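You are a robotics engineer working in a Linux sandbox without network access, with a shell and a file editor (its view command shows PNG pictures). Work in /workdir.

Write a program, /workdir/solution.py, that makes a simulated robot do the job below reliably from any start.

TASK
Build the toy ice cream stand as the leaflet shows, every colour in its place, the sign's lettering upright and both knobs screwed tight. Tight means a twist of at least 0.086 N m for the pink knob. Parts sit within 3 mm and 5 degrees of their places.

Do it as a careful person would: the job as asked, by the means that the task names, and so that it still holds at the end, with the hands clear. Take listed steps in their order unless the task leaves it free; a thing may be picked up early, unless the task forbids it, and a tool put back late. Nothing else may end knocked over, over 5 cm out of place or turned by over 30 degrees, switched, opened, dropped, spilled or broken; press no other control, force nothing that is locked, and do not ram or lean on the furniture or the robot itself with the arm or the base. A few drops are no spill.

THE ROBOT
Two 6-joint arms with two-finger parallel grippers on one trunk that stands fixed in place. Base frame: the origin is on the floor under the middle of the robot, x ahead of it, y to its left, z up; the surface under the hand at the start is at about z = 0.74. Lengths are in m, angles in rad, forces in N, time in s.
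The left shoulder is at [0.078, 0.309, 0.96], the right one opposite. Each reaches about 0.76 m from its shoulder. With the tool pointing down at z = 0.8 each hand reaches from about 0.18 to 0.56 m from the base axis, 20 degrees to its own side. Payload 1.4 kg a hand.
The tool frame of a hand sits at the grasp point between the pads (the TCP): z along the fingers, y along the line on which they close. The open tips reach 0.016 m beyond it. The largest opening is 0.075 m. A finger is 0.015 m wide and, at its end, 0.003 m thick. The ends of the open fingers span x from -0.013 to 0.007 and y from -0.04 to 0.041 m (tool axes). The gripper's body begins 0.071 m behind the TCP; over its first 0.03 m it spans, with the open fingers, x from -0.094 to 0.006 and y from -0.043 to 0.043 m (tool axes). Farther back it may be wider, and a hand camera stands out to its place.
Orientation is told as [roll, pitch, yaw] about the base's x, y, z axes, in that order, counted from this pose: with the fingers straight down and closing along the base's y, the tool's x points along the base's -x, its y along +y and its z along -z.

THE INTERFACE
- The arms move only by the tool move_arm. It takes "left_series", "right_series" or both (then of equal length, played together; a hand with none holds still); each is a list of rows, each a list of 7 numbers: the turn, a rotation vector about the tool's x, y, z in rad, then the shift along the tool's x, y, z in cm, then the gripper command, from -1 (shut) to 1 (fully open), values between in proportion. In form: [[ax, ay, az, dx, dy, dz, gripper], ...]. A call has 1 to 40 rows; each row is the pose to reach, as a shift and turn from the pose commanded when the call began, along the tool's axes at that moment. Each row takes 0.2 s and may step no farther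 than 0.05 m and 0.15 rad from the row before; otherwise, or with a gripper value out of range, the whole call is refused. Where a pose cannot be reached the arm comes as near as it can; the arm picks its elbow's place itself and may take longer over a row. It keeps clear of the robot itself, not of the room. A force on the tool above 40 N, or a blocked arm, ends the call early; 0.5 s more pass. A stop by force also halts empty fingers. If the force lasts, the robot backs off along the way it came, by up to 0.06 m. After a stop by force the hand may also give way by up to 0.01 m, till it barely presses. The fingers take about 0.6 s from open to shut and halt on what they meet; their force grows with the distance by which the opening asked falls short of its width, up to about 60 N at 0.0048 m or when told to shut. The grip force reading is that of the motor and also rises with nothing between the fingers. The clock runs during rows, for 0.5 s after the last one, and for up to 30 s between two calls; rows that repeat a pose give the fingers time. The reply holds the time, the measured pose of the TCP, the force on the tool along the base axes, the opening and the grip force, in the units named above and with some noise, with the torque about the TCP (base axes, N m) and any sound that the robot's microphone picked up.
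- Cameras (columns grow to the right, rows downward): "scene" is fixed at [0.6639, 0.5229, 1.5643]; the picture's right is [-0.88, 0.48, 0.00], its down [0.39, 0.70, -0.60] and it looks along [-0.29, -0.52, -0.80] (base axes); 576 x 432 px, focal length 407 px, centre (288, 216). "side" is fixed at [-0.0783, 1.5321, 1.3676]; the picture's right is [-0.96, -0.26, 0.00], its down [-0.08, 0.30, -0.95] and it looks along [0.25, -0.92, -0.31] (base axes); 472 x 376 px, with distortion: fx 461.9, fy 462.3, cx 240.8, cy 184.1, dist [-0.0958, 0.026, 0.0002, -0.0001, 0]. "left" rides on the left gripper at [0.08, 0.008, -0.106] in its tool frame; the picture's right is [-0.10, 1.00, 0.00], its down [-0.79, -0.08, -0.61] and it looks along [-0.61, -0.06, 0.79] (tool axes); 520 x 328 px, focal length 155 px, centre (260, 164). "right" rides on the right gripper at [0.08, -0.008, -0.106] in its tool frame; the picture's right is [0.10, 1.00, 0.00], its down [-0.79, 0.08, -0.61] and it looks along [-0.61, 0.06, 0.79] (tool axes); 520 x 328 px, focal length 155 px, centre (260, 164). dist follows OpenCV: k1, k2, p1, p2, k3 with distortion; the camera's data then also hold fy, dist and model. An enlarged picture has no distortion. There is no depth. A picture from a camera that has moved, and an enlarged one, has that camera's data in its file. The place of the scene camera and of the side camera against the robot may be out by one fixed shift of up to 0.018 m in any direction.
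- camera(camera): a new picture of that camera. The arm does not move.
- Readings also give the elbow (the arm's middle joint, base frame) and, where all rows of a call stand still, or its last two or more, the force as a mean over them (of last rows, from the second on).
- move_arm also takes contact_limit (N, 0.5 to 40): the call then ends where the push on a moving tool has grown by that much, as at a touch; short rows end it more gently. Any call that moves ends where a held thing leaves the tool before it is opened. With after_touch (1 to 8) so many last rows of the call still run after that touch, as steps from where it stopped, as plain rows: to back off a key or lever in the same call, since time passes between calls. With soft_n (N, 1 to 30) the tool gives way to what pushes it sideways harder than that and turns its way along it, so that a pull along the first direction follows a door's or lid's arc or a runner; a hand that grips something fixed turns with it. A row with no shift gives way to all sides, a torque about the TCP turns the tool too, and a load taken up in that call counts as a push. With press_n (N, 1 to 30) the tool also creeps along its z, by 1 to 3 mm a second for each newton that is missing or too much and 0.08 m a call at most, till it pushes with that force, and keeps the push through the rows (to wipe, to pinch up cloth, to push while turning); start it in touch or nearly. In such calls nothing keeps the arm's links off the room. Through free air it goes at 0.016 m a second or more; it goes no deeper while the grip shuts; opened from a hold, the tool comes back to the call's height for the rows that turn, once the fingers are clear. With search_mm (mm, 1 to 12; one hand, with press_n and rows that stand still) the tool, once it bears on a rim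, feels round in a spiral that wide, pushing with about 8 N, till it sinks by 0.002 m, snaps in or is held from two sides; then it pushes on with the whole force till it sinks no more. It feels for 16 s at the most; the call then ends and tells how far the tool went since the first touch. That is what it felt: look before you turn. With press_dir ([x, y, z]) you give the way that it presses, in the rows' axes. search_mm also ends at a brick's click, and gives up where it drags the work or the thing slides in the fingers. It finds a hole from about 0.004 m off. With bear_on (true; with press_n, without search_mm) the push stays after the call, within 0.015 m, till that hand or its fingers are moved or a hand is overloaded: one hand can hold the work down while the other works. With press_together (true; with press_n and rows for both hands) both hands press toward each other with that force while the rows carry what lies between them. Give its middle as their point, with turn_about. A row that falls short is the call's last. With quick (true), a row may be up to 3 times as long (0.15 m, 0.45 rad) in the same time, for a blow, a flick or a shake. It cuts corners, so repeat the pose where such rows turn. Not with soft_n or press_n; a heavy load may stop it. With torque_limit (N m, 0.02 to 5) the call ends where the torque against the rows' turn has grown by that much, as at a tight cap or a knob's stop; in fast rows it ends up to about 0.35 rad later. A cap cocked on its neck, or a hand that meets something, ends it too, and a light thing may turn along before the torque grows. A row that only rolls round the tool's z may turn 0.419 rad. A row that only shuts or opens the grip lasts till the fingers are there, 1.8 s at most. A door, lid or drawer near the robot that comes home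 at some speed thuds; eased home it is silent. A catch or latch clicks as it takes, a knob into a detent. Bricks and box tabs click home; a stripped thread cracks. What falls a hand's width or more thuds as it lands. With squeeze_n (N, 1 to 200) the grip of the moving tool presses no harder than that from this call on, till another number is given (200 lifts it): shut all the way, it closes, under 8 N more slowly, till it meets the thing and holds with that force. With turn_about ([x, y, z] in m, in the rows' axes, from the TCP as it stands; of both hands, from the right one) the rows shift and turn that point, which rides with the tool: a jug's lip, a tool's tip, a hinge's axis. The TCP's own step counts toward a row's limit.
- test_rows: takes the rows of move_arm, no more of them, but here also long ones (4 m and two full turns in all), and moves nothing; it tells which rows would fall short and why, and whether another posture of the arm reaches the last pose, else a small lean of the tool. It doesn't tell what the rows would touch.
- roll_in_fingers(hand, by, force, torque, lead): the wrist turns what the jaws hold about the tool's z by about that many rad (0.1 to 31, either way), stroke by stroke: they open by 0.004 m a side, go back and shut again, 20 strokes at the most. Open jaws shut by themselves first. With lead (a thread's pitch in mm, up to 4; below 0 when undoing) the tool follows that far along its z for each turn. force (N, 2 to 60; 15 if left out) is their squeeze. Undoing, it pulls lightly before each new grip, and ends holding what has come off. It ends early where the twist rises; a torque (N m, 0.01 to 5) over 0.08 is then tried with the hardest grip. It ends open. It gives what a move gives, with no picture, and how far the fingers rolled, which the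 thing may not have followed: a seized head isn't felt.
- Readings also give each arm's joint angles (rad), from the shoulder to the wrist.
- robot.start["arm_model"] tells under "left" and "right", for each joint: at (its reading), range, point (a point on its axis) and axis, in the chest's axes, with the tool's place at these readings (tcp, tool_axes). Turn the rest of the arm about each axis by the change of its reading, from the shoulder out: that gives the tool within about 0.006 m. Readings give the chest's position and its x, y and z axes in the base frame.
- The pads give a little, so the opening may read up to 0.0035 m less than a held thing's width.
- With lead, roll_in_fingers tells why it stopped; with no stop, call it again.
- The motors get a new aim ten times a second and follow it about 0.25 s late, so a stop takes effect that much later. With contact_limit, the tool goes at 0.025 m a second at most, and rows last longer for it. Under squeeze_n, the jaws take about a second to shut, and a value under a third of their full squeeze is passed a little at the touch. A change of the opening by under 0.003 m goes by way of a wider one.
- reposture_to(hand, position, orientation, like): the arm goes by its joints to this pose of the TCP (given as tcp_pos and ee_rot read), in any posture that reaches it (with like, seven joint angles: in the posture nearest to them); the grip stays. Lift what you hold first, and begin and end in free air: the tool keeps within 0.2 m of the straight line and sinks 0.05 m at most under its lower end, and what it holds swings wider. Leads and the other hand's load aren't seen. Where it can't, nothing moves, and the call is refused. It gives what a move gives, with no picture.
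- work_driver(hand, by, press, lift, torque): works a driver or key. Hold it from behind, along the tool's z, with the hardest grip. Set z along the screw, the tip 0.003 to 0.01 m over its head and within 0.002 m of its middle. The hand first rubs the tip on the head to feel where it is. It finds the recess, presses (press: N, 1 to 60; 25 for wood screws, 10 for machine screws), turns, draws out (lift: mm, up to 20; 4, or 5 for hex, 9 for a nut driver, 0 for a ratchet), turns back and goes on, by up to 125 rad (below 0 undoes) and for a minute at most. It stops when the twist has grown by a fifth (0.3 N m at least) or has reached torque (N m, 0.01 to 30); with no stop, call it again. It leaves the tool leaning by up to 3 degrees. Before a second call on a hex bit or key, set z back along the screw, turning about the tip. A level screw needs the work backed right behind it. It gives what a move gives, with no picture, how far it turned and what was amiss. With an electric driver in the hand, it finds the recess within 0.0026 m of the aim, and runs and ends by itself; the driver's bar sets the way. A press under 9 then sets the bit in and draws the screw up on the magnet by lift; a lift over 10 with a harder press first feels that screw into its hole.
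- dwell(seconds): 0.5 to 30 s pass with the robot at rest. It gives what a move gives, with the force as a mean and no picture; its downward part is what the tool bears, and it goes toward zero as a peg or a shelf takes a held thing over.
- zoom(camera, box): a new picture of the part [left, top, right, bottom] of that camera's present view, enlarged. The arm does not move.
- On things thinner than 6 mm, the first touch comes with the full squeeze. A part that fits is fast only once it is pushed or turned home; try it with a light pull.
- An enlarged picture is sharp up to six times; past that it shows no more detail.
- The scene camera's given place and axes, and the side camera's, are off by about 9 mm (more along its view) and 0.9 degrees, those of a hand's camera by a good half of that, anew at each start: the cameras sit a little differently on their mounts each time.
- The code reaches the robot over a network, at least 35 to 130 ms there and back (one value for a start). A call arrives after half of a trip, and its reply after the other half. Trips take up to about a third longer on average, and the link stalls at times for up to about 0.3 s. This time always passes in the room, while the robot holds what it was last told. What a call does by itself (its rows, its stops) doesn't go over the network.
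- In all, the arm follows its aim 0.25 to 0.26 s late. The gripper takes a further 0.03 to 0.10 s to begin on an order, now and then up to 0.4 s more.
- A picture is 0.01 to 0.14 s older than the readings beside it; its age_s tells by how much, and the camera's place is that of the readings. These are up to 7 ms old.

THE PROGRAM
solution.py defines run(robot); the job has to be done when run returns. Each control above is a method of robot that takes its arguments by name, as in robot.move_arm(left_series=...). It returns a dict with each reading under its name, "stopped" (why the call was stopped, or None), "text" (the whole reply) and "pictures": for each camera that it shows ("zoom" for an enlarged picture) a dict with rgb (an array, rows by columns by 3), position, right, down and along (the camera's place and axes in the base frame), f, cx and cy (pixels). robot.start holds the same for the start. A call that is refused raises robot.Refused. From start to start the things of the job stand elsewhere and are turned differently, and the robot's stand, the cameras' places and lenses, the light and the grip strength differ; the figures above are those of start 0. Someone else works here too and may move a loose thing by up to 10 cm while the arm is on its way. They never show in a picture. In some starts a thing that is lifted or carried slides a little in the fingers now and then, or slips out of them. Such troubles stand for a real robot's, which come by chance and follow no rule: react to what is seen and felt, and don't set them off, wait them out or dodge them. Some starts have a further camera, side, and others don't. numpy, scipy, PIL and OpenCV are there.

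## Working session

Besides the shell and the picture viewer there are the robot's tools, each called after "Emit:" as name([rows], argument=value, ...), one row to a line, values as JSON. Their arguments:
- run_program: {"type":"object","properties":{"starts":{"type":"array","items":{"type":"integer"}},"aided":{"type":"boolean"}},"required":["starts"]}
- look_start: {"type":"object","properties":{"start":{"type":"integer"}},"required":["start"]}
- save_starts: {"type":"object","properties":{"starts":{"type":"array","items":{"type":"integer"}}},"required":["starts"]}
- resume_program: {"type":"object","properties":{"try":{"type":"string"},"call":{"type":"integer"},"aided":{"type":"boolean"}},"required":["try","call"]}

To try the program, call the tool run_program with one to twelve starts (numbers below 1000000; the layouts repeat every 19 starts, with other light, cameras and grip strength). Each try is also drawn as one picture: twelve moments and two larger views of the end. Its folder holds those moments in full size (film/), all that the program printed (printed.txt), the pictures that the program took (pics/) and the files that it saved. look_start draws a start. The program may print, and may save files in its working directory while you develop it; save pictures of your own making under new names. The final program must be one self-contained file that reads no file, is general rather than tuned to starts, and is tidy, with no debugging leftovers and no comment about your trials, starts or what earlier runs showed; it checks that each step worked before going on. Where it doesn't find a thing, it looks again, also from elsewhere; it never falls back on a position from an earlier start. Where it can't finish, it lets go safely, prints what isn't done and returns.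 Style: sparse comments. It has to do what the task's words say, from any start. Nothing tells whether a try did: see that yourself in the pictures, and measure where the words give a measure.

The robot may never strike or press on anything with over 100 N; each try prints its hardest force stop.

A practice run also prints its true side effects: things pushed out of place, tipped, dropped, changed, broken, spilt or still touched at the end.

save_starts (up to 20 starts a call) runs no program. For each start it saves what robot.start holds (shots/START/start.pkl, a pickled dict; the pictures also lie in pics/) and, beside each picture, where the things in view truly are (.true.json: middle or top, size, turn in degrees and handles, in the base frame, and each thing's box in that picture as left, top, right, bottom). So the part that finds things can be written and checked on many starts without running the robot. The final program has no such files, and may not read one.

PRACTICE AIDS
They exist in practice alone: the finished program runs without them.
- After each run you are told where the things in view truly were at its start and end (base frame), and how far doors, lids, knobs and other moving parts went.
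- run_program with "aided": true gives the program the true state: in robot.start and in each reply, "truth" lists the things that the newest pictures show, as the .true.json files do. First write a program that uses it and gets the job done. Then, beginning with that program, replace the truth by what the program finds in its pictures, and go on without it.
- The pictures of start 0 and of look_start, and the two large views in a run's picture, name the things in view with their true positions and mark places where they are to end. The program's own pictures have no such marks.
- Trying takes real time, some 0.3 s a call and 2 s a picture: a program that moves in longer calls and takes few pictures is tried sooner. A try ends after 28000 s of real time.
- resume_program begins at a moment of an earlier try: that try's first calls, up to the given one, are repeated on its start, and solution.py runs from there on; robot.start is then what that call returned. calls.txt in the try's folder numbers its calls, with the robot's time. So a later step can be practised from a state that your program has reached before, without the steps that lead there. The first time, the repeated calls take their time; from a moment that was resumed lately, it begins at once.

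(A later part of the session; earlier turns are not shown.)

```bash
cd /workdir; cat src/f_plan.py src/g_scene.py
```

```text
# ---------------------------------------------------------------- planning

PAD = np.array([-0.005, 0.0, 0.008])
TRUNK = (block("dark", 205, 440, 783, 863, -34), Pose(np.zeros(3)), None)
SHOULDER = lathe("dark", (55, -100), (55, 120))


def probes(piece, gap, need):
    """Points over a piece, and the room that they need."""
    return thinned(np.vstack([piece.vertices, piece.surface(1500)[0]]), gap, 300), need


FINGER_PROBES = {side: list(map(probes, FINGERS[side], (0.005, 0.007, 0.009), (0, 0.002, 0.004))) for side in (-1, 1)}
HAND_PROBES = list(map(probes, HAND + LENS, (0.012, 0.015, 0.015, 0.007, 0.01), (0.006, 0.01, 0.01, 0.004, 0.006)))


def least_room(points, need, solids, rooms):
    """Lowers each solid's room to its distance from each row of points."""
    centre = points.mean(1)
    radius = norm(points - centre[:, None], axis=2).max()
    low, high = centre.min(0) - radius - 0.1, centre.max(0) + radius + 0.1
    for (piece, pose, _), least in zip(solids, rooms):
        middle = pose(piece.centre)
        if (middle + piece.radius > low).all() and (middle - piece.radius < high).all():
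            back = pose.inv()
            near = (piece.distance(back(centre)) - radius - need < least) & (least > -0.01)
            if near.any():
                least[near] = np.minimum(least[near], piece.distance(back(points[near])).min(1) - need)


class Space:
    """Where one arm can go among the solids, with its fingers this wide and maybe a load."""

    def __init__(self, arm, solids, width, load=None, floor=TABLE):
        self.arm, self.solids, self.floor = arm, solids, floor
        self.probes = [(points + [0, side * width / 2, 0], need) for side in (-1, 1) for points, need in FINGER_PROBES[side]]
        self.probes += HAND_PROBES + ([(load.local(load.shape.skin), 0.002)] if load else [])

    def readings(self, poses):
        """Roughly what the arm would read at these poses."""
        reads = poses * self.arm.fingers.inv()
        middle = reads.p.mean(0)
        error = self.arm.bend.error(self.arm.chain.easy(middle), 0.0)
        return Pose(reads.p - error[:3], mat(-error[3:]) @ reads.R)

    def reach(self, poses):
        """The margin to the joints' limits."""
        reads = self.readings(poses)
        return self.arm.chain.solve(reads.p, reads.R)[1]

    def room(self, poses, most=0.03, each=False):
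        """The least distance to anything, or to each thing, up to the most that matters."""
        reads, least, count = self.readings(poses), np.full(len(poses.p), most), len(self.solids) + 3
        rooms = np.tile(least, (count, 1)) if each else [least] * count
        for points, need in self.probes:
            placed = poses(points)
            np.minimum(rooms[0], placed[..., 2].min(1) - need - self.floor, out=rooms[0])
            least_room(reads(points), need, [TRUNK, (SHOULDER, Pose(self.arm.chain.base), None)], rooms[1:3])
            least_room(placed, need, self.solids, rooms[3:])
        elbow, end, wrist = self.arm.chain.solve(poses.p, poses.R)[2]
        least_room(np.stack([wrist] + [end + (elbow - end) * k / 6 for k in range(6)], 1), 0.052, self.solids, rooms[3:])
        return rooms if each else least

    def merit(self, poses, shifts, need=0.002, margin=0.03):
        """How good each pose is, with its shifted copies; minus infinity where one is out of reach or blocked."""
        reach = np.min([self.reach(poses.shifted(d)) for d in shifts], 0)
        room = np.where(reach > margin, 1.0, -1.0)
        for d in shifts:
            open_ = room > need
            if open_.any():
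                room[open_] = np.minimum(room[open_], self.room(poses.shifted(d)[open_], 0.012))
        return np.where(room > need, np.minimum(reach, 0.35) / 0.35 + room / 0.008, -np.inf)

    def route(self, start, goal, margin=0.018):
        """A free way between two poses, by the lazy search of a roadmap."""
        rng, chain, n = np.random.default_rng(), self.arm.chain, 500
        ends = stack([start, goal])
        tight, least_reach = self.room(ends, each=True)[:, None] - 0.002, min(0.02, self.reach(ends).min() - 0.01)

        def clear(poses):
            """What is close to one of the ends may stay so near that end."""
            away = norm(poses.p[:, None] - ends.p, axis=2)
            return (self.room(poses, each=True) > np.minimum(margin, (tight + 0.25 * away).min(2))).all(0)

        def free(a, b):
            way = stack(between([a, b], 0.012, 0.06))
            return (self.reach(way) > least_reach).all() and clear(way).all()

        if free(start, goal):
            return [goal]
        pick = rng.integers(2, size=n)
        p = start.p + rng.uniform(-0.1, 1.1, (n, 1)) * (goal.p - start.p) + rng.normal(size=(n, 3)) * [0.07, 0.07, 0.02]
        p[:, 2] += rng.uniform(0, 0.2, n)
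        own = tool_axes(heading(p - chain.base) + rng.normal(size=n) * 0.4, rng.uniform(0.1, 1.0, n))
        R = np.where(rng.random((n, 1, 1)) < 0.5, own, ends.R[pick])
        close = [end.shifted(d * k) for end in (start, goal) for k in (0.03, 0.06, 0.1, 0.15)
                 for d in (UP, -end.R[:, 2], unit(UP + unit(chain.base - end.p)))]
        nodes = Pose(np.vstack([stack(close).p, p]), np.vstack([stack(close).R, R]))
        nodes = nodes[self.reach(nodes) > least_reach + 0.01]
        nodes = nodes[clear(nodes)]
        nodes = Pose(np.vstack([ends.p, nodes.p]), np.vstack([ends.R, nodes.R]))
        angle = np.arccos(np.clip((np.einsum("aij,bij->ab", nodes.R, nodes.R) - 1) / 2, -1, 1))
        length = np.hypot(norm(nodes.p[:, None] - nodes.p, axis=2), 0.15 * angle)
        cost, checked = length + length ** 2 * 0.5 + 0.02, set()
        for _ in range(600):
            before = dijkstra(cost, indices=0, return_predecessors=True)[1]
            if before[1] < 0:
                break
            path = [1]
            while path[0]:
                path.insert(0, before[path[0]])
            for a, b in zip(path, path[1:]):
                if (a, b) not in checked:
                    if not free(nodes[a], nodes[b]):
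                        cost[a, b] = cost[b, a] = 0
                        break
                    checked.add((a, b))
            else:
                return [nodes[k] for k in path[1:]]
        raise Trouble(f"no free way for the {self.arm.side} arm")


def way_out(kind, tools):
    """The direction in which the fingers come to a kind of thing and leave it."""
    y = tools.R[..., 1]
    return -tools.R[..., 2] if kind == "post" else unit(UP - y * y[..., 2:])


class Grasps:
    """The ways to hold a kind of thing: poses of the tool in its frame, by yaw and sort."""

    def __init__(self, kind):
        self.kind, self.shape, self.slack = kind, SHAPES[kind], 0.014 if kind == "sign" else 0.02
        sorts = [(tilt, *grip) for grip in self.shape.grips for tilt in np.radians(np.arange(-15, 76, 5))]
        tilt, x, height, self.width, cost = np.array(sorts).T
        self.cost = 1000 * cost + 1.5 * abs(tilt - 0.35) + 3 * np.maximum(tilt - 0.7, 0)
        count = 2 if kind == "sign" else self.shape.turns or 48
        self.yaws = np.arange(count) * 2 * np.pi / count
        R = rz(self.yaws)[:, None] @ tool_axes(0.0, tilt)
        self.poses = Pose(np.c_[x, 0 * x, height] - R @ PAD, R)

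    def rate(self, arm, solids, pose, slack, depth=0.0):
        """The merit of each grasp on the thing at a pose, where it has to rise by depth to come free."""
        merit, tools = np.full((len(self.yaws), len(self.width)), -np.inf), pose * self.poses
        for width in set(self.width):
            chosen = np.broadcast_to(self.width == width, merit.shape)
            out = way_out(self.kind, tools[chosen])
            shifts = [0 * UP, 0.025 * out, 0.05 * out] + [(depth + 0.012) * UP] * (depth > 0.02 or self.kind == "post")
            merit[chosen] = Space(arm, solids, min(width + slack, 0.075)).merit(tools[chosen], shifts)
        return merit


# ---------------------------------------------------------------- the scene

PARTS = {"sign": 1, "post": 2, "blue": 1, "purple": 1, "green": 1, "pink": 1, "yellow": 1, "brown": 1,
         "cherry": 1, "toffee": 1, "knob": 2, "cone": 3, "swirl": 1}
ORIGIN = Pose(np.zeros(3))
CELLS = [cube(0, 1) * [0.12, 0.125, 0.03] + [x, y, TABLE + 0.025] for x in (0.26, 0.45, 0.64) for y in np.arange(-0.42, 0.4, 0.2)]
PARKING = ((0.24, 0.42, 0.3), (0.19, 0.5, 0.8), (0.11, 0.54, 1.3))
LOOKOUTS = np.array([(0.27, 0.3, -0.3, 0.1), (0.33, 0.13, -0.2, 0.15), (0.45, 0.3, 0.0, 0.25)])


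class Scene:
    """The arms, the cameras, and what is known of the things on the table."""

    def __init__(self, robot):
        self.arms = [Arm(robot, side) for side in SIDES]
        self.fixed = [Camera(robot, name) for name in ("scene", "side") if name in robot.start["pictures"]]
        self.things, self.doubted, self.calibrated, self.counter = [], [], [], None
        self.chance = np.random.default_rng(0)

    def solids(self, *without):
        return [solid for thing in self.things if thing not in without for solid in thing.solids()]

    def obstacles(self, arm, *without):
        return self.solids(arm.held, *without) + [s for other in self.arms if other is not arm for s in other.solids()]

    def view(self, camera, points, most=6.0):
        picture = camera.take(points, most)
        robot_debug.keep(camera.name, picture, self)  #dbg
        for arm in self.arms:
            if arm.camera is camera:
                arm.set_reading(camera_pose(picture) * arm.mount.inv())
        return View(picture, camera.frame, lambda: [s for arm in self.arms for s in arm.solids(arm.camera is camera)])

    def sees(self, camera, points, *without):
        """The share of these points that a camera has a clear view of."""
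        view = View(camera.first, camera.frame)
        blockers = self.solids(*without) + [s for arm in self.arms for s in arm.solids(arm.camera is camera)]
        return (view.inside(view.pixels(points)) & ~view.hidden(points, blockers)).mean()

    def travel(self, arm, goal, margin=0.018):
        space = Space(arm, self.obstacles(arm), max(arm.width, 0 if arm.held else arm.opening), arm.held, TABLE + 0.06)
        way = space.route(arm.pose, goal, margin)
        arm.residue = np.zeros(6)
        say("travel", arm.side, [w.p for w in way])  #dbg
        arm.arrive(*way)

    def spread_arms(self):
        """Takes each arm to the parking place where it hides least of the table."""
        view = View(self.fixed[0].first, self.fixed[0].frame)
        grid = np.array([[x, y, TABLE + z] for x in np.arange(0.2, 0.7, 0.04) for y in np.arange(-0.48, 0.45, 0.04)
                         for z in (0, 0.15)])
        for arm in self.arms:
            side = -arm.chain.sign
            spots = [Pose([x, y * side, 1.0], tool_axes(yaw * side, 0.1)) for x, y, yaw in PARKING]
            arm.parking = min(spots, key=lambda spot: view.hidden(grid, arm.solids(pose=spot)).mean())
            arm.move(Pose([*arm.pose.p[:2] * [0.9, 1], 1.0], arm.pose.R), arm.parking, rest=1)

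    def park(self, arm):
        if norm(arm.pose.p - arm.parking.p) > 0.03:
            self.travel(arm, arm.parking)

    def make_way(self, arm):
        for other in self.arms:
            if other is not arm:
                self.park(other)

    def register(self, camera, frame):
        """Fits an uncertain frame that carries the camera to the counter. Returns whether that worked."""
        corners = self.counter.pose(self.counter.shape.vertices)
        sd = np.sqrt(np.diag(frame.cov))
        doubt = sd[:3].max() + sd[3:].max() * norm(corners[0] - frame.pose.p)
        view = self.view(camera, (corners[:, None] + cube(0, 0.005 + 1.2 * doubt)).reshape(-1, 3))
        local, cov, best = frame.local, frame.cov, (0, None)
        for k in range(12):
            x = self.chance.multivariate_normal(np.zeros(6), cov) * (k > 0)
            count, share = fit([view], [self.counter], self.solids, 6, {frame: local * Pose(x[:3], mat(x[3:]))})[view, self.counter]
            best = max(best, (share * min(1, count / 120), frame.local), key=lambda b: b[0])
            frame.local, frame.cov = local, cov
            if best[0] > 0.88 - 0.02 * k:
                break
        say("register", camera.name, k, "%.2f" % best[0], "doubt %.4f" % doubt)  #dbg
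        if best[0] < 0.5:
            return False
        if doubt > 0.012:
            frame.local = best[1]
            view = self.view(camera, corners)
            frame.local, frame.cov = local, cov
        report = fit([view], [self.counter], self.solids, 3, {frame: best[1]}, min(1, 0.002 / doubt))
        say("   final", report[view, self.counter])  #dbg
        if report[view, self.counter][1] > 0.6:
            return True
        frame.local, frame.cov = local, cov
        return False

    def calibrate(self, arm):
        registered = self.register(arm.camera, arm.hand)
        if registered:
            say("  hand off", arm.side, arm.pose.minus(arm.true(arm.read)) * 1000)  #dbg
            arm.learn()
        return registered

    def find_fingers(self, arm):
        """Measures where the fingers are against the hand's camera."""
        frame = Frame(ORIGIN, spread(0.005, 0.005, 0.005, 0.008, 0.008, 0.008))
        views, tips, report = [], [], {}
        for width in (0.03, 0.07):
            arm.open_to(width)
            tips = [Thing(f"tip{side}", Pose([0, side * arm.width / 2, 0]), None, frame) for side in (-1, 1)]
            view = self.view(arm.camera, arm.pose(cube(0, 1) * [0.015, width / 2 + 0.012, 0.018]))
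            view.frame, view.screens = Frame(arm.camera.frame.local), list
            report = fit([view], tips, rounds=7)
            say("fingers", arm.side, frame.local.minus(ORIGIN) * 1000, list(report.values()))  #dbg
        if min(share for _, share in report.values()) < 0.4:
            return False
        arm.fingers = arm.fingers * frame.local
        arm.camera.frame.local = arm.fingers.inv() * arm.mount
        arm.set_reading(arm.read)
        return True

    def viewpoints(self, arm, point, heights, most):
        """Free and varied poses of a hand from which its camera sees a point."""
        rng, n = self.chance, 400
        yaw = heading(point - arm.chain.base) + rng.uniform(-0.7, 0.7, n)
        p = point * [1, 1, 0] - rz(yaw)[..., 0] * rng.uniform(0, 0.14, (n, 1)) + np.outer(rng.uniform(*heights, n), UP)
        poses = Pose(p, tool_axes(yaw + rng.uniform(-0.2, 0.2, n), rng.uniform(0.1, 0.7, n)))
        space = Space(arm, self.obstacles(arm), 0.075, arm.held, TABLE + 0.06)
        poses = poses[space.reach(poses) > 0.15]
        poses = poses[space.room(poses) > 0.028] if len(poses.p) else poses
        if not len(poses.p):
            return []
        marks = np.c_[poses.p, 0.1 * poses.R.reshape(-1, 9)]
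        return [poses[(marks == mark).all(1).argmax()] for mark in thinned(marks, 0.02, most)]

    def spot_counter(self, camera):
        """Places at which a camera that is not yet calibrated may see the counter, and their scores."""
        for found in islice(sightings([self.view(camera, CELLS[0], 1)], "counter", stances("counter"), []), 3):
            view, rated = self.view(camera, found.pose(found.shape.vertices * [1.3, 1.6, 1])).frozen(), []
            for turn in (0, np.pi):
                thing = Thing("counter", found.pose * Pose([0, 0, 0], rz(turn)))
                thing.loosen(0.015, 0.02, 0.02 if camera in self.fixed else 0.07, 0.08)
                fit([view], [thing], rounds=7)
                rated.append((belief([view], thing, [])[1], thing.pose))
            (score, pose), eye = max(rated, key=lambda r: r[0]), view.frame.pose.p
            say("counter", camera.name, [round(r[0], 2) for r in rated], pose.p, pose.yaw, pose.lean)  #dbg
            ray = pose.p - eye if camera in self.fixed else swing(pose.R[:, 2], UP) @ (pose.p - eye)
            yield score, Pose(eye + ray * (TABLE - eye[2]) / ray[2], rz(pose.yaw))
            if score > 0.55:
                return

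    def find_counter(self):
        rated = [(0.0, None), *self.spot_counter(self.fixed[0])]
        for arm in self.arms:
            if rated[-1][0] <= 0.55:
                arm.move(self.lookouts(arm, 0.05)[1], rest=1)
                rated += self.spot_counter(arm.camera)
                arm.move(arm.parking)
        score, pose = max(rated, key=lambda r: r[0])
        if score < 0.42:
            raise Trouble("the counter was not found")
        self.counter = Thing("counter", pose)
        self.things = [self.counter]

    def calibrate_fixed(self):
        for arm in self.arms:
            self.park(arm)
        for camera in self.fixed:
            if camera not in self.calibrated and self.register(camera, camera.frame):
                self.calibrated.append(camera)
                camera.frame.cov = None

    def survey(self):
        albums = self.overview() + self.look_round(0.02)
        score, stand = find(albums, "leaflet", [])
        say("leaflet %.2f" % score, stand and stand.pose.p)  #dbg
        if score > 0.25:
            self.things.append(stand)
        self.recognise(albums, 0.3)
        self.recognise(albums, 0.2)

    def calibrate_arms(self):
        for arm in self.arms:
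            self.make_way(arm)
            for pose in self.viewpoints(arm, self.counter.centre, (0.85, 0.93), 3):
                self.travel(arm, pose, 0.025)
                self.calibrate(arm)
                if not arm.fingers.p.any():
                    self.find_fingers(arm)
            self.park(arm)
            if not arm.fingers.p.any():
                raise Trouble(f"the {arm.side} fingers do not show")

    def album(self, camera, reach):
        """A whole picture, and enlargements of the table as far as it shows within reach."""
        views = [self.view(camera, CELLS[0], 1)]
        for cell in CELLS:
            middle = cell.mean(0)
            if norm((middle - camera.frame.pose.p)[:2]) < reach and self.sees(camera, (cell + middle) / 2, *self.things) > 0.3:
                views.append(self.view(camera, cell))
        return [view.frozen() for view in views]

    def overview(self):
        return [self.album(camera, np.inf) for camera in self.calibrated]

    def lookouts(self, arm, stray):
        """Poses high above the table, which stray a little from one time to the next."""
        side, spots = -arm.chain.sign, LOOKOUTS + stray * self.chance.uniform(-1, 1, (3, 4)) * [0.5, 1, 3, 1]
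        return [Pose([x, y * side, 1.03], tool_axes(yaw * side, tilt)) for x, y, yaw, tilt in spots]

    def look_round(self, stray):
        albums = []
        for arm in self.arms:
            self.make_way(arm)
            for pose in self.lookouts(arm, stray):
                if Space(arm, self.obstacles(arm), 0.075).merit(stack([pose]), [0 * UP], 0.011)[0] > -np.inf:
                    self.travel(arm, pose)
                    if self.calibrate(arm):
                        albums.append(self.album(arm.camera, 0.36))
            self.park(arm)
        return albums

    def lacking(self):
        return [kind for kind, count in PARTS.items() for _ in range(count - sum(t.kind == kind for t in self.things))]

    def recognise(self, albums, least, fallen=False):
        """Adds the lacking parts that the albums show well enough."""
        for kind in self.lacking():
            score, thing = find(albums, kind, self.solids(), fallen, self.doubted)
            say("find", kind, "fallen" * fallen, "%.2f" % score, thing and thing.pose.p, thing and "lean %.2f" % thing.pose.lean)  #dbg
            if score > least:
                self.things.append(thing)
                self.add_holder()

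    def add_holder(self):
        """Two posts that stand side by side stand in their holder."""
        feet = [thing.pose.p for thing in self.things if thing.kind == "post"]
        if self.things[-1].kind == "post" and len(feet) == 2 and abs(norm(feet[0] - feet[1]) - 0.056) < 0.012:
            self.things = [thing for thing in self.things if thing.kind != "holder"]
            self.things.append(Thing("holder", Pose([*np.mean(feet, 0)[:2], TABLE], rz(heading(feet[1] - feet[0])))))

    def forget(self, thing):
        self.things.remove(thing)
        self.doubted.append(thing)

    def follow_counter(self, albums):
        counter, views = self.counter, clearest(albums, self.counter)
        counter.loosen(0.003, 1e-5, 1e-5, 0.015)
        fit(views, [counter], self.solids)
        counter.cov, (weight, score) = None, belief(views, counter, self.solids())
        say("counter %.2f %.2f" % (weight, score), counter.pose.p, counter.pose.yaw)  #dbg
        if score < 0.3:
            better, found = find(albums, "counter", [])
            if better > score + 0.1:
                counter.local = Pose([*found.pose.p[:2], TABLE], rz(found.pose.yaw))

    def unseen(self, albums, least):
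        """The parts that the albums should show, but don't."""
        rated = [(thing, *belief(clearest(albums, thing), thing, self.solids())) for thing in self.things if thing.kind in PARTS]
        say("beliefs", " ".join("%s:%.1f/%.0f" % (t.kind[:3], w, 100 * s) for t, w, s in rated))  #dbg
        return [thing for thing, weight, score in rated if weight > 0.5 and score < least]

    def review(self):
        """Checks all that is known against fresh pictures, and looks for what is lacking."""
        albums = self.overview()
        self.follow_counter(albums)
        self.recognise(albums, 0.42)
        if self.lacking() or self.unseen(albums, 0.15) or not albums:
            albums += self.look_round(0.05)
            for thing in self.unseen(albums, 0.15):
                self.forget(thing)
            self.recognise(albums, 0.35)
            self.recognise(albums, 0.3, fallen=True)
            self.recognise(albums, 0.2)

    def look(self, arm, points, things, fixed_too=True, wide=False):
        """Fits the hand and these things to fresh pictures. Returns the share of each thing's outline that was found."""
        views = [self.view(arm.camera, points)]
        if wide:
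            views.append(self.view(arm.camera, self.counter.pose(self.counter.shape.vertices)))
        for camera in self.calibrated * fixed_too:
            if self.sees(camera, points.mean(0) + (points - points.mean(0)) / 2, *things) > 0.2:
                views.append(self.view(camera, points))
                views[-1].frame = Frame(ORIGIN, spread(0.0015, 0.0015, 0.002, 0.0005, 0.0005, 0.001), camera.frame)
        report = fit(views, things, self.solids)
        robot_debug.draw(views, things, self)  #dbg
        found = {}
        for thing in things:
            count, share = np.array([report[view, thing] for view in views]).T
            found[thing] = (count @ share + 1.75) / (count.sum() + 5)
        say("  look", " ".join(f"{t.kind}:{found[t]:.2f}" + str([report[v, t][0] for v in views]) for t in things), "hand", arm.pose.minus(arm.true(arm.read)) * 1000)  #dbg
        return found
```

```bash
cd /workdir; sed -n 1,270p src/h_work.py
```

```text
# ---------------------------------------------------------------- the work

SQUEEZE = 50
LEANS = (0, 0.15, -0.15, 0.27, -0.27)
PITCH, THREAD, TWIST = 0.0015, 0.009, 0.2


class Seat:
    """A place on or beside the counter: where a part goes, how deep it slides in, and the seats that bear it."""

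    def __init__(self, kind, local, depth=0.0, bearers=()):
        self.kind, self.local, self.depth, self.bearers = kind, local, depth, bearers
        self.thing, self.done = None, False

    def pose(self, counter):
        """Right over what bears it, as that truly stands."""
        pose = counter.pose * self.local
        if not self.bearers:
            return pose
        tips = np.array([seat.thing.pose(seat.thing.shape.height * UP) for seat in self.bearers])
        turn = rz(heading(tips[1] - tips[0])) if len(tips) > 1 else pose.R
        return Pose([*tips.mean(0)[:2], pose.p[2]], turn)


def leaflet():
    """The seats in the order of the leaflet's steps. A knob's seat is where its thread begins."""
    def seat(kind, hole, z, depth, *bearers):
        return Seat(kind, Pose(np.r_[hole, z] / 1000), depth / 1000, bearers)

    seats = [seat("cone", hole, 18, 18) for hole in ROUND_HOLES]
    for z, row in ((74, "pink yellow blue"), (108, "brown green purple"), (142, "swirl cherry toffee")):
        seats += [seat(kind, hole, z, 11, below) for kind, hole, below in zip(row.split(), ROUND_HOLES, seats[-3:])]
    posts = [seat("post", hole, 18, 18) for hole in SQUARE_HOLES]
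    sign = seat("sign", np.mean(SQUARE_HOLES, 0), 178, 52, *posts)
    return seats + posts + [sign] + [seat("knob", hole, 227, 3, post) for hole, post in zip(SQUARE_HOLES, posts)]


def leaning(angle):
    """A turn of the sign about its long axis."""
    return ORIGIN.twisted(np.array([0, 0, 0, angle, 0, 0]), 0.026 * UP)


def longest_run(free):
    """The length and the last index of the longest run round a ring."""
    best, length = (0, 0), 0
    for k in range(2 * len(free)):
        length = (length + 1) * free[k % len(free)]
        best = max(best, (length, k))
    return best


class Pick:
    """A way to take a thing. The hand may come in leaning; the thing then turns to it as the fingers shut."""

    def __init__(self, arm, thing, grasps, merit, lean):
        k = np.unravel_index(merit.argmax(), merit.shape)
        self.arm, self.thing, self.grasps, self.lean = arm, thing, grasps, lean
        self.merit, self.grasp, self.width = merit[k], grasps.poses[k], grasps.width[k[1]]

    @property
    def tool(self):
        return self.thing.pose * self.lean * self.grasp


class Builder(Scene):
    def __init__(self, robot):
        super().__init__(robot)
        self.seats, self.tried, self.pushes, self.refusal = leaflet(), [], 0, robot.Refused
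        self.sign_seat = next(seat for seat in self.seats if seat.kind == "sign")
        self.chores = [self.spread_arms, self.find_counter, self.calibrate_fixed, self.survey, self.calibrate_arms]

    def loose(self):
        fixed = [seat.thing for seat in self.seats]
        return [thing for thing in self.things if thing not in fixed and thing.kind in PARTS]

    def forget(self, thing):
        super().forget(thing)
        for seat in self.seats:
            if seat.thing is thing:
                seat.thing, seat.done = None, False

    def near(self, point, radius):
        return [thing for thing in self.things if thing.kind in [*PARTS, "counter"]
                and norm(thing.pose(thing.shape.skin) - point, axis=1).min() < radius]

    # ------------------------------------------------------------ choosing

    def rate_pick(self, arm, grasps, thing, pose, lean=ORIGIN):
        """The merit of each grasp on the thing at a pose; less for those like one that has failed."""
        solids = self.solids(thing) + Thing(thing.kind, pose).solids()
        merit = grasps.rate(arm, solids, pose * lean, grasps.slack, 0.016 * (thing.kind == "post"))
        tools = pose * lean * grasps.poses
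        for failed in self.tried:
            if failed.arm is arm:
                apart = norm(tools.R - failed.tool.R, axis=(2, 3)) / 0.5 + norm(tools.p - failed.tool.p, axis=2) / 0.05
                merit -= 1.5 * np.exp(-apart ** 2)
        return merit

    def rate_place(self, arm, grasps, thing, seat):
        return grasps.rate(arm, self.solids(thing), seat.pose(self.counter), 0.012, seat.depth).max(0) - grasps.cost

    def openings(self, grasps, things):
        """Each arm, thing and lean with which there is a grasp, and the merits of the grasps."""
        found = []
        for thing in things:
            for arm in self.arms:
                for angle in LEANS if thing.kind == "sign" else (0,):
                    merit = self.rate_pick(arm, grasps, thing, thing.pose, leaning(angle)) - 4 * abs(angle)
                    if np.isfinite(merit).any():
                        found.append((arm, thing, merit, leaning(angle)))
        return found

    def best_pick(self, grasps, openings, seat):
        picks = [Pick(arm, thing, grasps, merit + self.rate_place(arm, grasps, thing, seat), lean)
                 for arm, thing, merit, lean in openings]
        return max((pick for pick in picks if pick.merit > -np.inf), key=lambda pick: pick.merit, default=None)

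    def spots(self, thing, near):
        """Free places on the table for a thing, the nearest to a point first."""
        yaws = np.arange(6) * np.pi / 6 if thing.kind == "sign" else [0.0]
        poses = stack([Pose([x, y, TABLE], rz(yaw)) for x in np.arange(0.25, 0.56, 0.03)
                       for y in np.arange(-0.36, 0.37, 0.03) for yaw in yaws])
        skins, room = poses(thing.shape.skin), np.full(len(poses.p), 0.06)
        least_room(skins, 0.0, self.solids(thing), repeat(room))
        free = (room > 0.022) & (skins[..., 0].min(1) > 0.21)
        order = np.argsort((norm(poses.p - near, axis=1) - 3 * room)[free])
        chosen = []
        for pose in poses[free][order]:
            if not any(norm(pose.minus(other) * [1, 1, 1, 0, 0, 0.1]) < 0.05 for other in chosen):
                chosen.append(pose)
                yield Seat(thing.kind, self.counter.pose.inv() * pose)

    def relays(self, grasps, thing, seat):
        """Ways to set a thing on the table from where another grasp brings it to its seat."""
        openings = self.openings(grasps, [thing])
        onward = [(arm, self.rate_place(arm, grasps, thing, seat)) for arm in self.arms]
        for spot in islice(self.spots(thing, (thing.pose.p + seat.pose(self.counter).p) / 2), 60 * bool(openings)):
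            merit = max((self.rate_pick(arm, grasps, thing, spot.pose(self.counter)) + m).max() for arm, m in onward)
            pick = merit > -np.inf and self.best_pick(grasps, openings, spot)
            if pick:
                yield min(merit, pick.merit), pick, spot

    def clearings(self, grasps, thing):
        """Ways to set aside a loose thing that bars every grasp on this one."""
        everything = self.things
        barring = [other for other in self.near(thing.centre, 0.2) if other in self.loose() and other is not thing]
        for other in list(barring):
            self.things = [t for t in everything if t not in barring or t is other]
            if self.openings(grasps, [thing]):
                barring.remove(other)
        self.things = everything
        for other in barring:
            grips = Grasps(other.kind)
            openings = self.openings(grips, [other])
            for spot in islice(self.spots(other, self.counter.pose.p * [0.8, 0, 1] + other.pose.p * [0, 1, 0]), 40):
                away = norm(spot.pose(self.counter).p - thing.pose.p) > 0.22
                pick = away and self.best_pick(grips, openings, spot)
                if pick:
                    yield pick.merit, pick, spot

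    def cramped(self, thing):
        """Whether this is the sign, close to the trunk, and has not yet been pushed too often."""
        nearest = thing.pose(thing.shape.vertices)[:, 0].min()
        return thing.kind == "sign" and thing.pose.lean < 0.1 and nearest < 0.2 and self.pushes < 5

    def choose(self, seat):
        """The best pick toward filling a seat, and where to set that thing."""
        grasps, things = Grasps(seat.kind), [thing for thing in self.loose() if thing.kind == seat.kind]
        if not things:
            raise Trouble(f"the {seat.kind} was not found")
        pick = self.best_pick(grasps, self.openings(grasps, things), seat)
        if self.cramped(things[0]) and not (pick and pick.merit > 2):
            self.ease_out(things[0])
            return self.choose(seat)
        if pick:
            return pick, seat
        ways = [way for thing in things for way in islice(self.relays(grasps, thing, seat), 5)] \
            or [way for thing in things for way in islice(self.clearings(grasps, thing), 5)]
        if not ways:
            raise Trouble(f"no way to bring the {seat.kind}")
        return max(ways, key=lambda way: way[0])[1:]

    # ------------------------------------------------------------ taking and putting

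    def approach(self, arm, thing, grasp):
        """Brings the tool to a pose on a thing, which it measures twice on the way. Returns the way out."""
        out = way_out(thing.kind, thing.pose * grasp)
        self.make_way(arm)
        self.travel(arm, (thing.pose * grasp).shifted(0.05 * out))
        for gap in (0.022, 0.0):
            spot = arm.pose.p - 0.03 * out
            around = self.near(spot - 0.02 * out, 0.08)
            for other in set(around) & set(self.loose()):
                other.unsettle(0.003, 0.02)
            if self.look(arm, cube(spot, 0.04), around, fixed_too=gap > 0).get(thing, 0) < 0.4:
                self.forget(thing)
                raise Trouble(f"the {thing.kind} is not where it was")
            arm.learn(lasting=False)
            check(thing)  #dbg
            goal = (thing.pose * grasp).shifted(gap * out)
            arm.advance(goal.shifted(0.016 * out), goal)
            if norm(arm.pose.p - goal.p) > 0.008:
                raise Trouble(f"the fingers did not get to the {thing.kind}")
        return out

    def ease_out(self, sign):
        """With the shut fingertips, swings the end of the sign that is nearer the trunk away from it."""
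        self.pushes += 1
        inward, outward = np.sign(sign.pose.R[0, :2])[:, None] * np.eye(3)[:2]
        R = np.array([swing(-UP, unit(a * inward - b * outward - UP)) @ rz(roll) @ DOWNWARD
                      for a in (0.25, 0.4, 0.55) for b in np.arange(9) / 10 for roll in np.arange(36) * np.pi / 18])
        poses = Pose(-0.148 * inward - 0.002 * outward + 0.011 * UP - R @ [-0.002, 0, 0.014], R)
        tools, touch, push = sign.pose * poses, sign.pose.R @ inward * 0.009, sign.pose.R @ (0.02 * inward + 0.03 * outward)
        out = way_out("sign", tools)
        merit = np.array([np.minimum(Space(arm, self.solids(), 0).merit(tools, [0 * UP, 0.025 * out, 0.05 * out]),
                                     Space(arm, self.solids(sign), 0).merit(tools, [touch, touch + push]))
                          for arm in self.arms])
        if merit.max() == -np.inf:
            raise Trouble("no way to ease the sign out")
        which, k = np.unravel_index((merit + 0.2 * self.chance.random(merit.shape)).argmax(), merit.shape)
        arm = self.arms[which]
        say("ease out", arm.side, k, merit[which, k], sign.pose.p, sign.pose.yaw)  #dbg
        arm.open_to(0.001)
        self.approach(arm, sign, poses[k])
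        start = arm.pose
        arm.advance(start.shifted(touch), start.shifted(touch + push), step=0.004)
        arm.nudge(-touch)
        arm.nudge(0.055 * out[k])
        self.park(arm)
        self.things.remove(sign)
        self.review()

    def take(self, pick):
        arm, thing = pick.arm, pick.thing
        arm.opening = min(pick.width + pick.grasps.slack, 0.075)
        out = self.approach(arm, thing, pick.lean * pick.grasp)
        local = arm.pose.inv() * thing.pose * pick.lean
        say("  at grasp", arm.pose.minus(pick.tool) * 1000)  #dbg
        arm.open_to(0, squeeze_n=SQUEEZE)
        say("  width", arm.width, pick.width)  #dbg
        if abs(arm.width - pick.width + 0.001) > 0.006:
            raise Trouble(f"the fingers missed the {thing.kind}")
        local.p[1] -= local(pick.grasp(PAD))[1]
        arm.held, thing.local, thing.parent = thing, local, arm.hand
        arm.nudge(0.035 * (UP if thing.kind == "post" else out))

    def hover_look(self, arm, seat, slid, wide=False):
        """Measures the held thing, which may have slid by so many millimetres, against its seat."""
        thing, pose = arm.held, seat.pose(self.counter)
        things = [thing] + [other for other in self.near(pose.p, 0.13) if other not in self.loose()]
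        local, supports = thing.local, [bearer.thing for bearer in seat.bearers] or [self.counter]
        for slid in (slid, 5, 12):
            thing.local, thing.cov = local, spread(*[0.001 * slid] * 3, *[0.015 * slid] * 3)
            for other in set(things) - {thing, self.counter}:
                other.loosen(0.0004, 0.0003, 0.003, 0.005)
            points = np.vstack([thing.pose(thing.shape.skin), cube(pose.p + seat.depth * UP, 0.025 + 0.002 * slid)])
            found = self.look(arm, points, things, wide=wide)
            if found[thing] > 0.45:
                if seat.depth and min(found.get(support, 1) for support in supports) < 0.25:
                    arm.set_reading(arm.read)
                    raise Trouble(f"the place of the {thing.kind} is not where it was")
                arm.learn(lasting=found.get(self.counter, 0) > 0.6)
                check(thing)  #dbg
                return
            arm.set_reading(arm.read)
        thing.local = local
        raise Trouble(f"the {thing.kind} does not show in the fingers")
```

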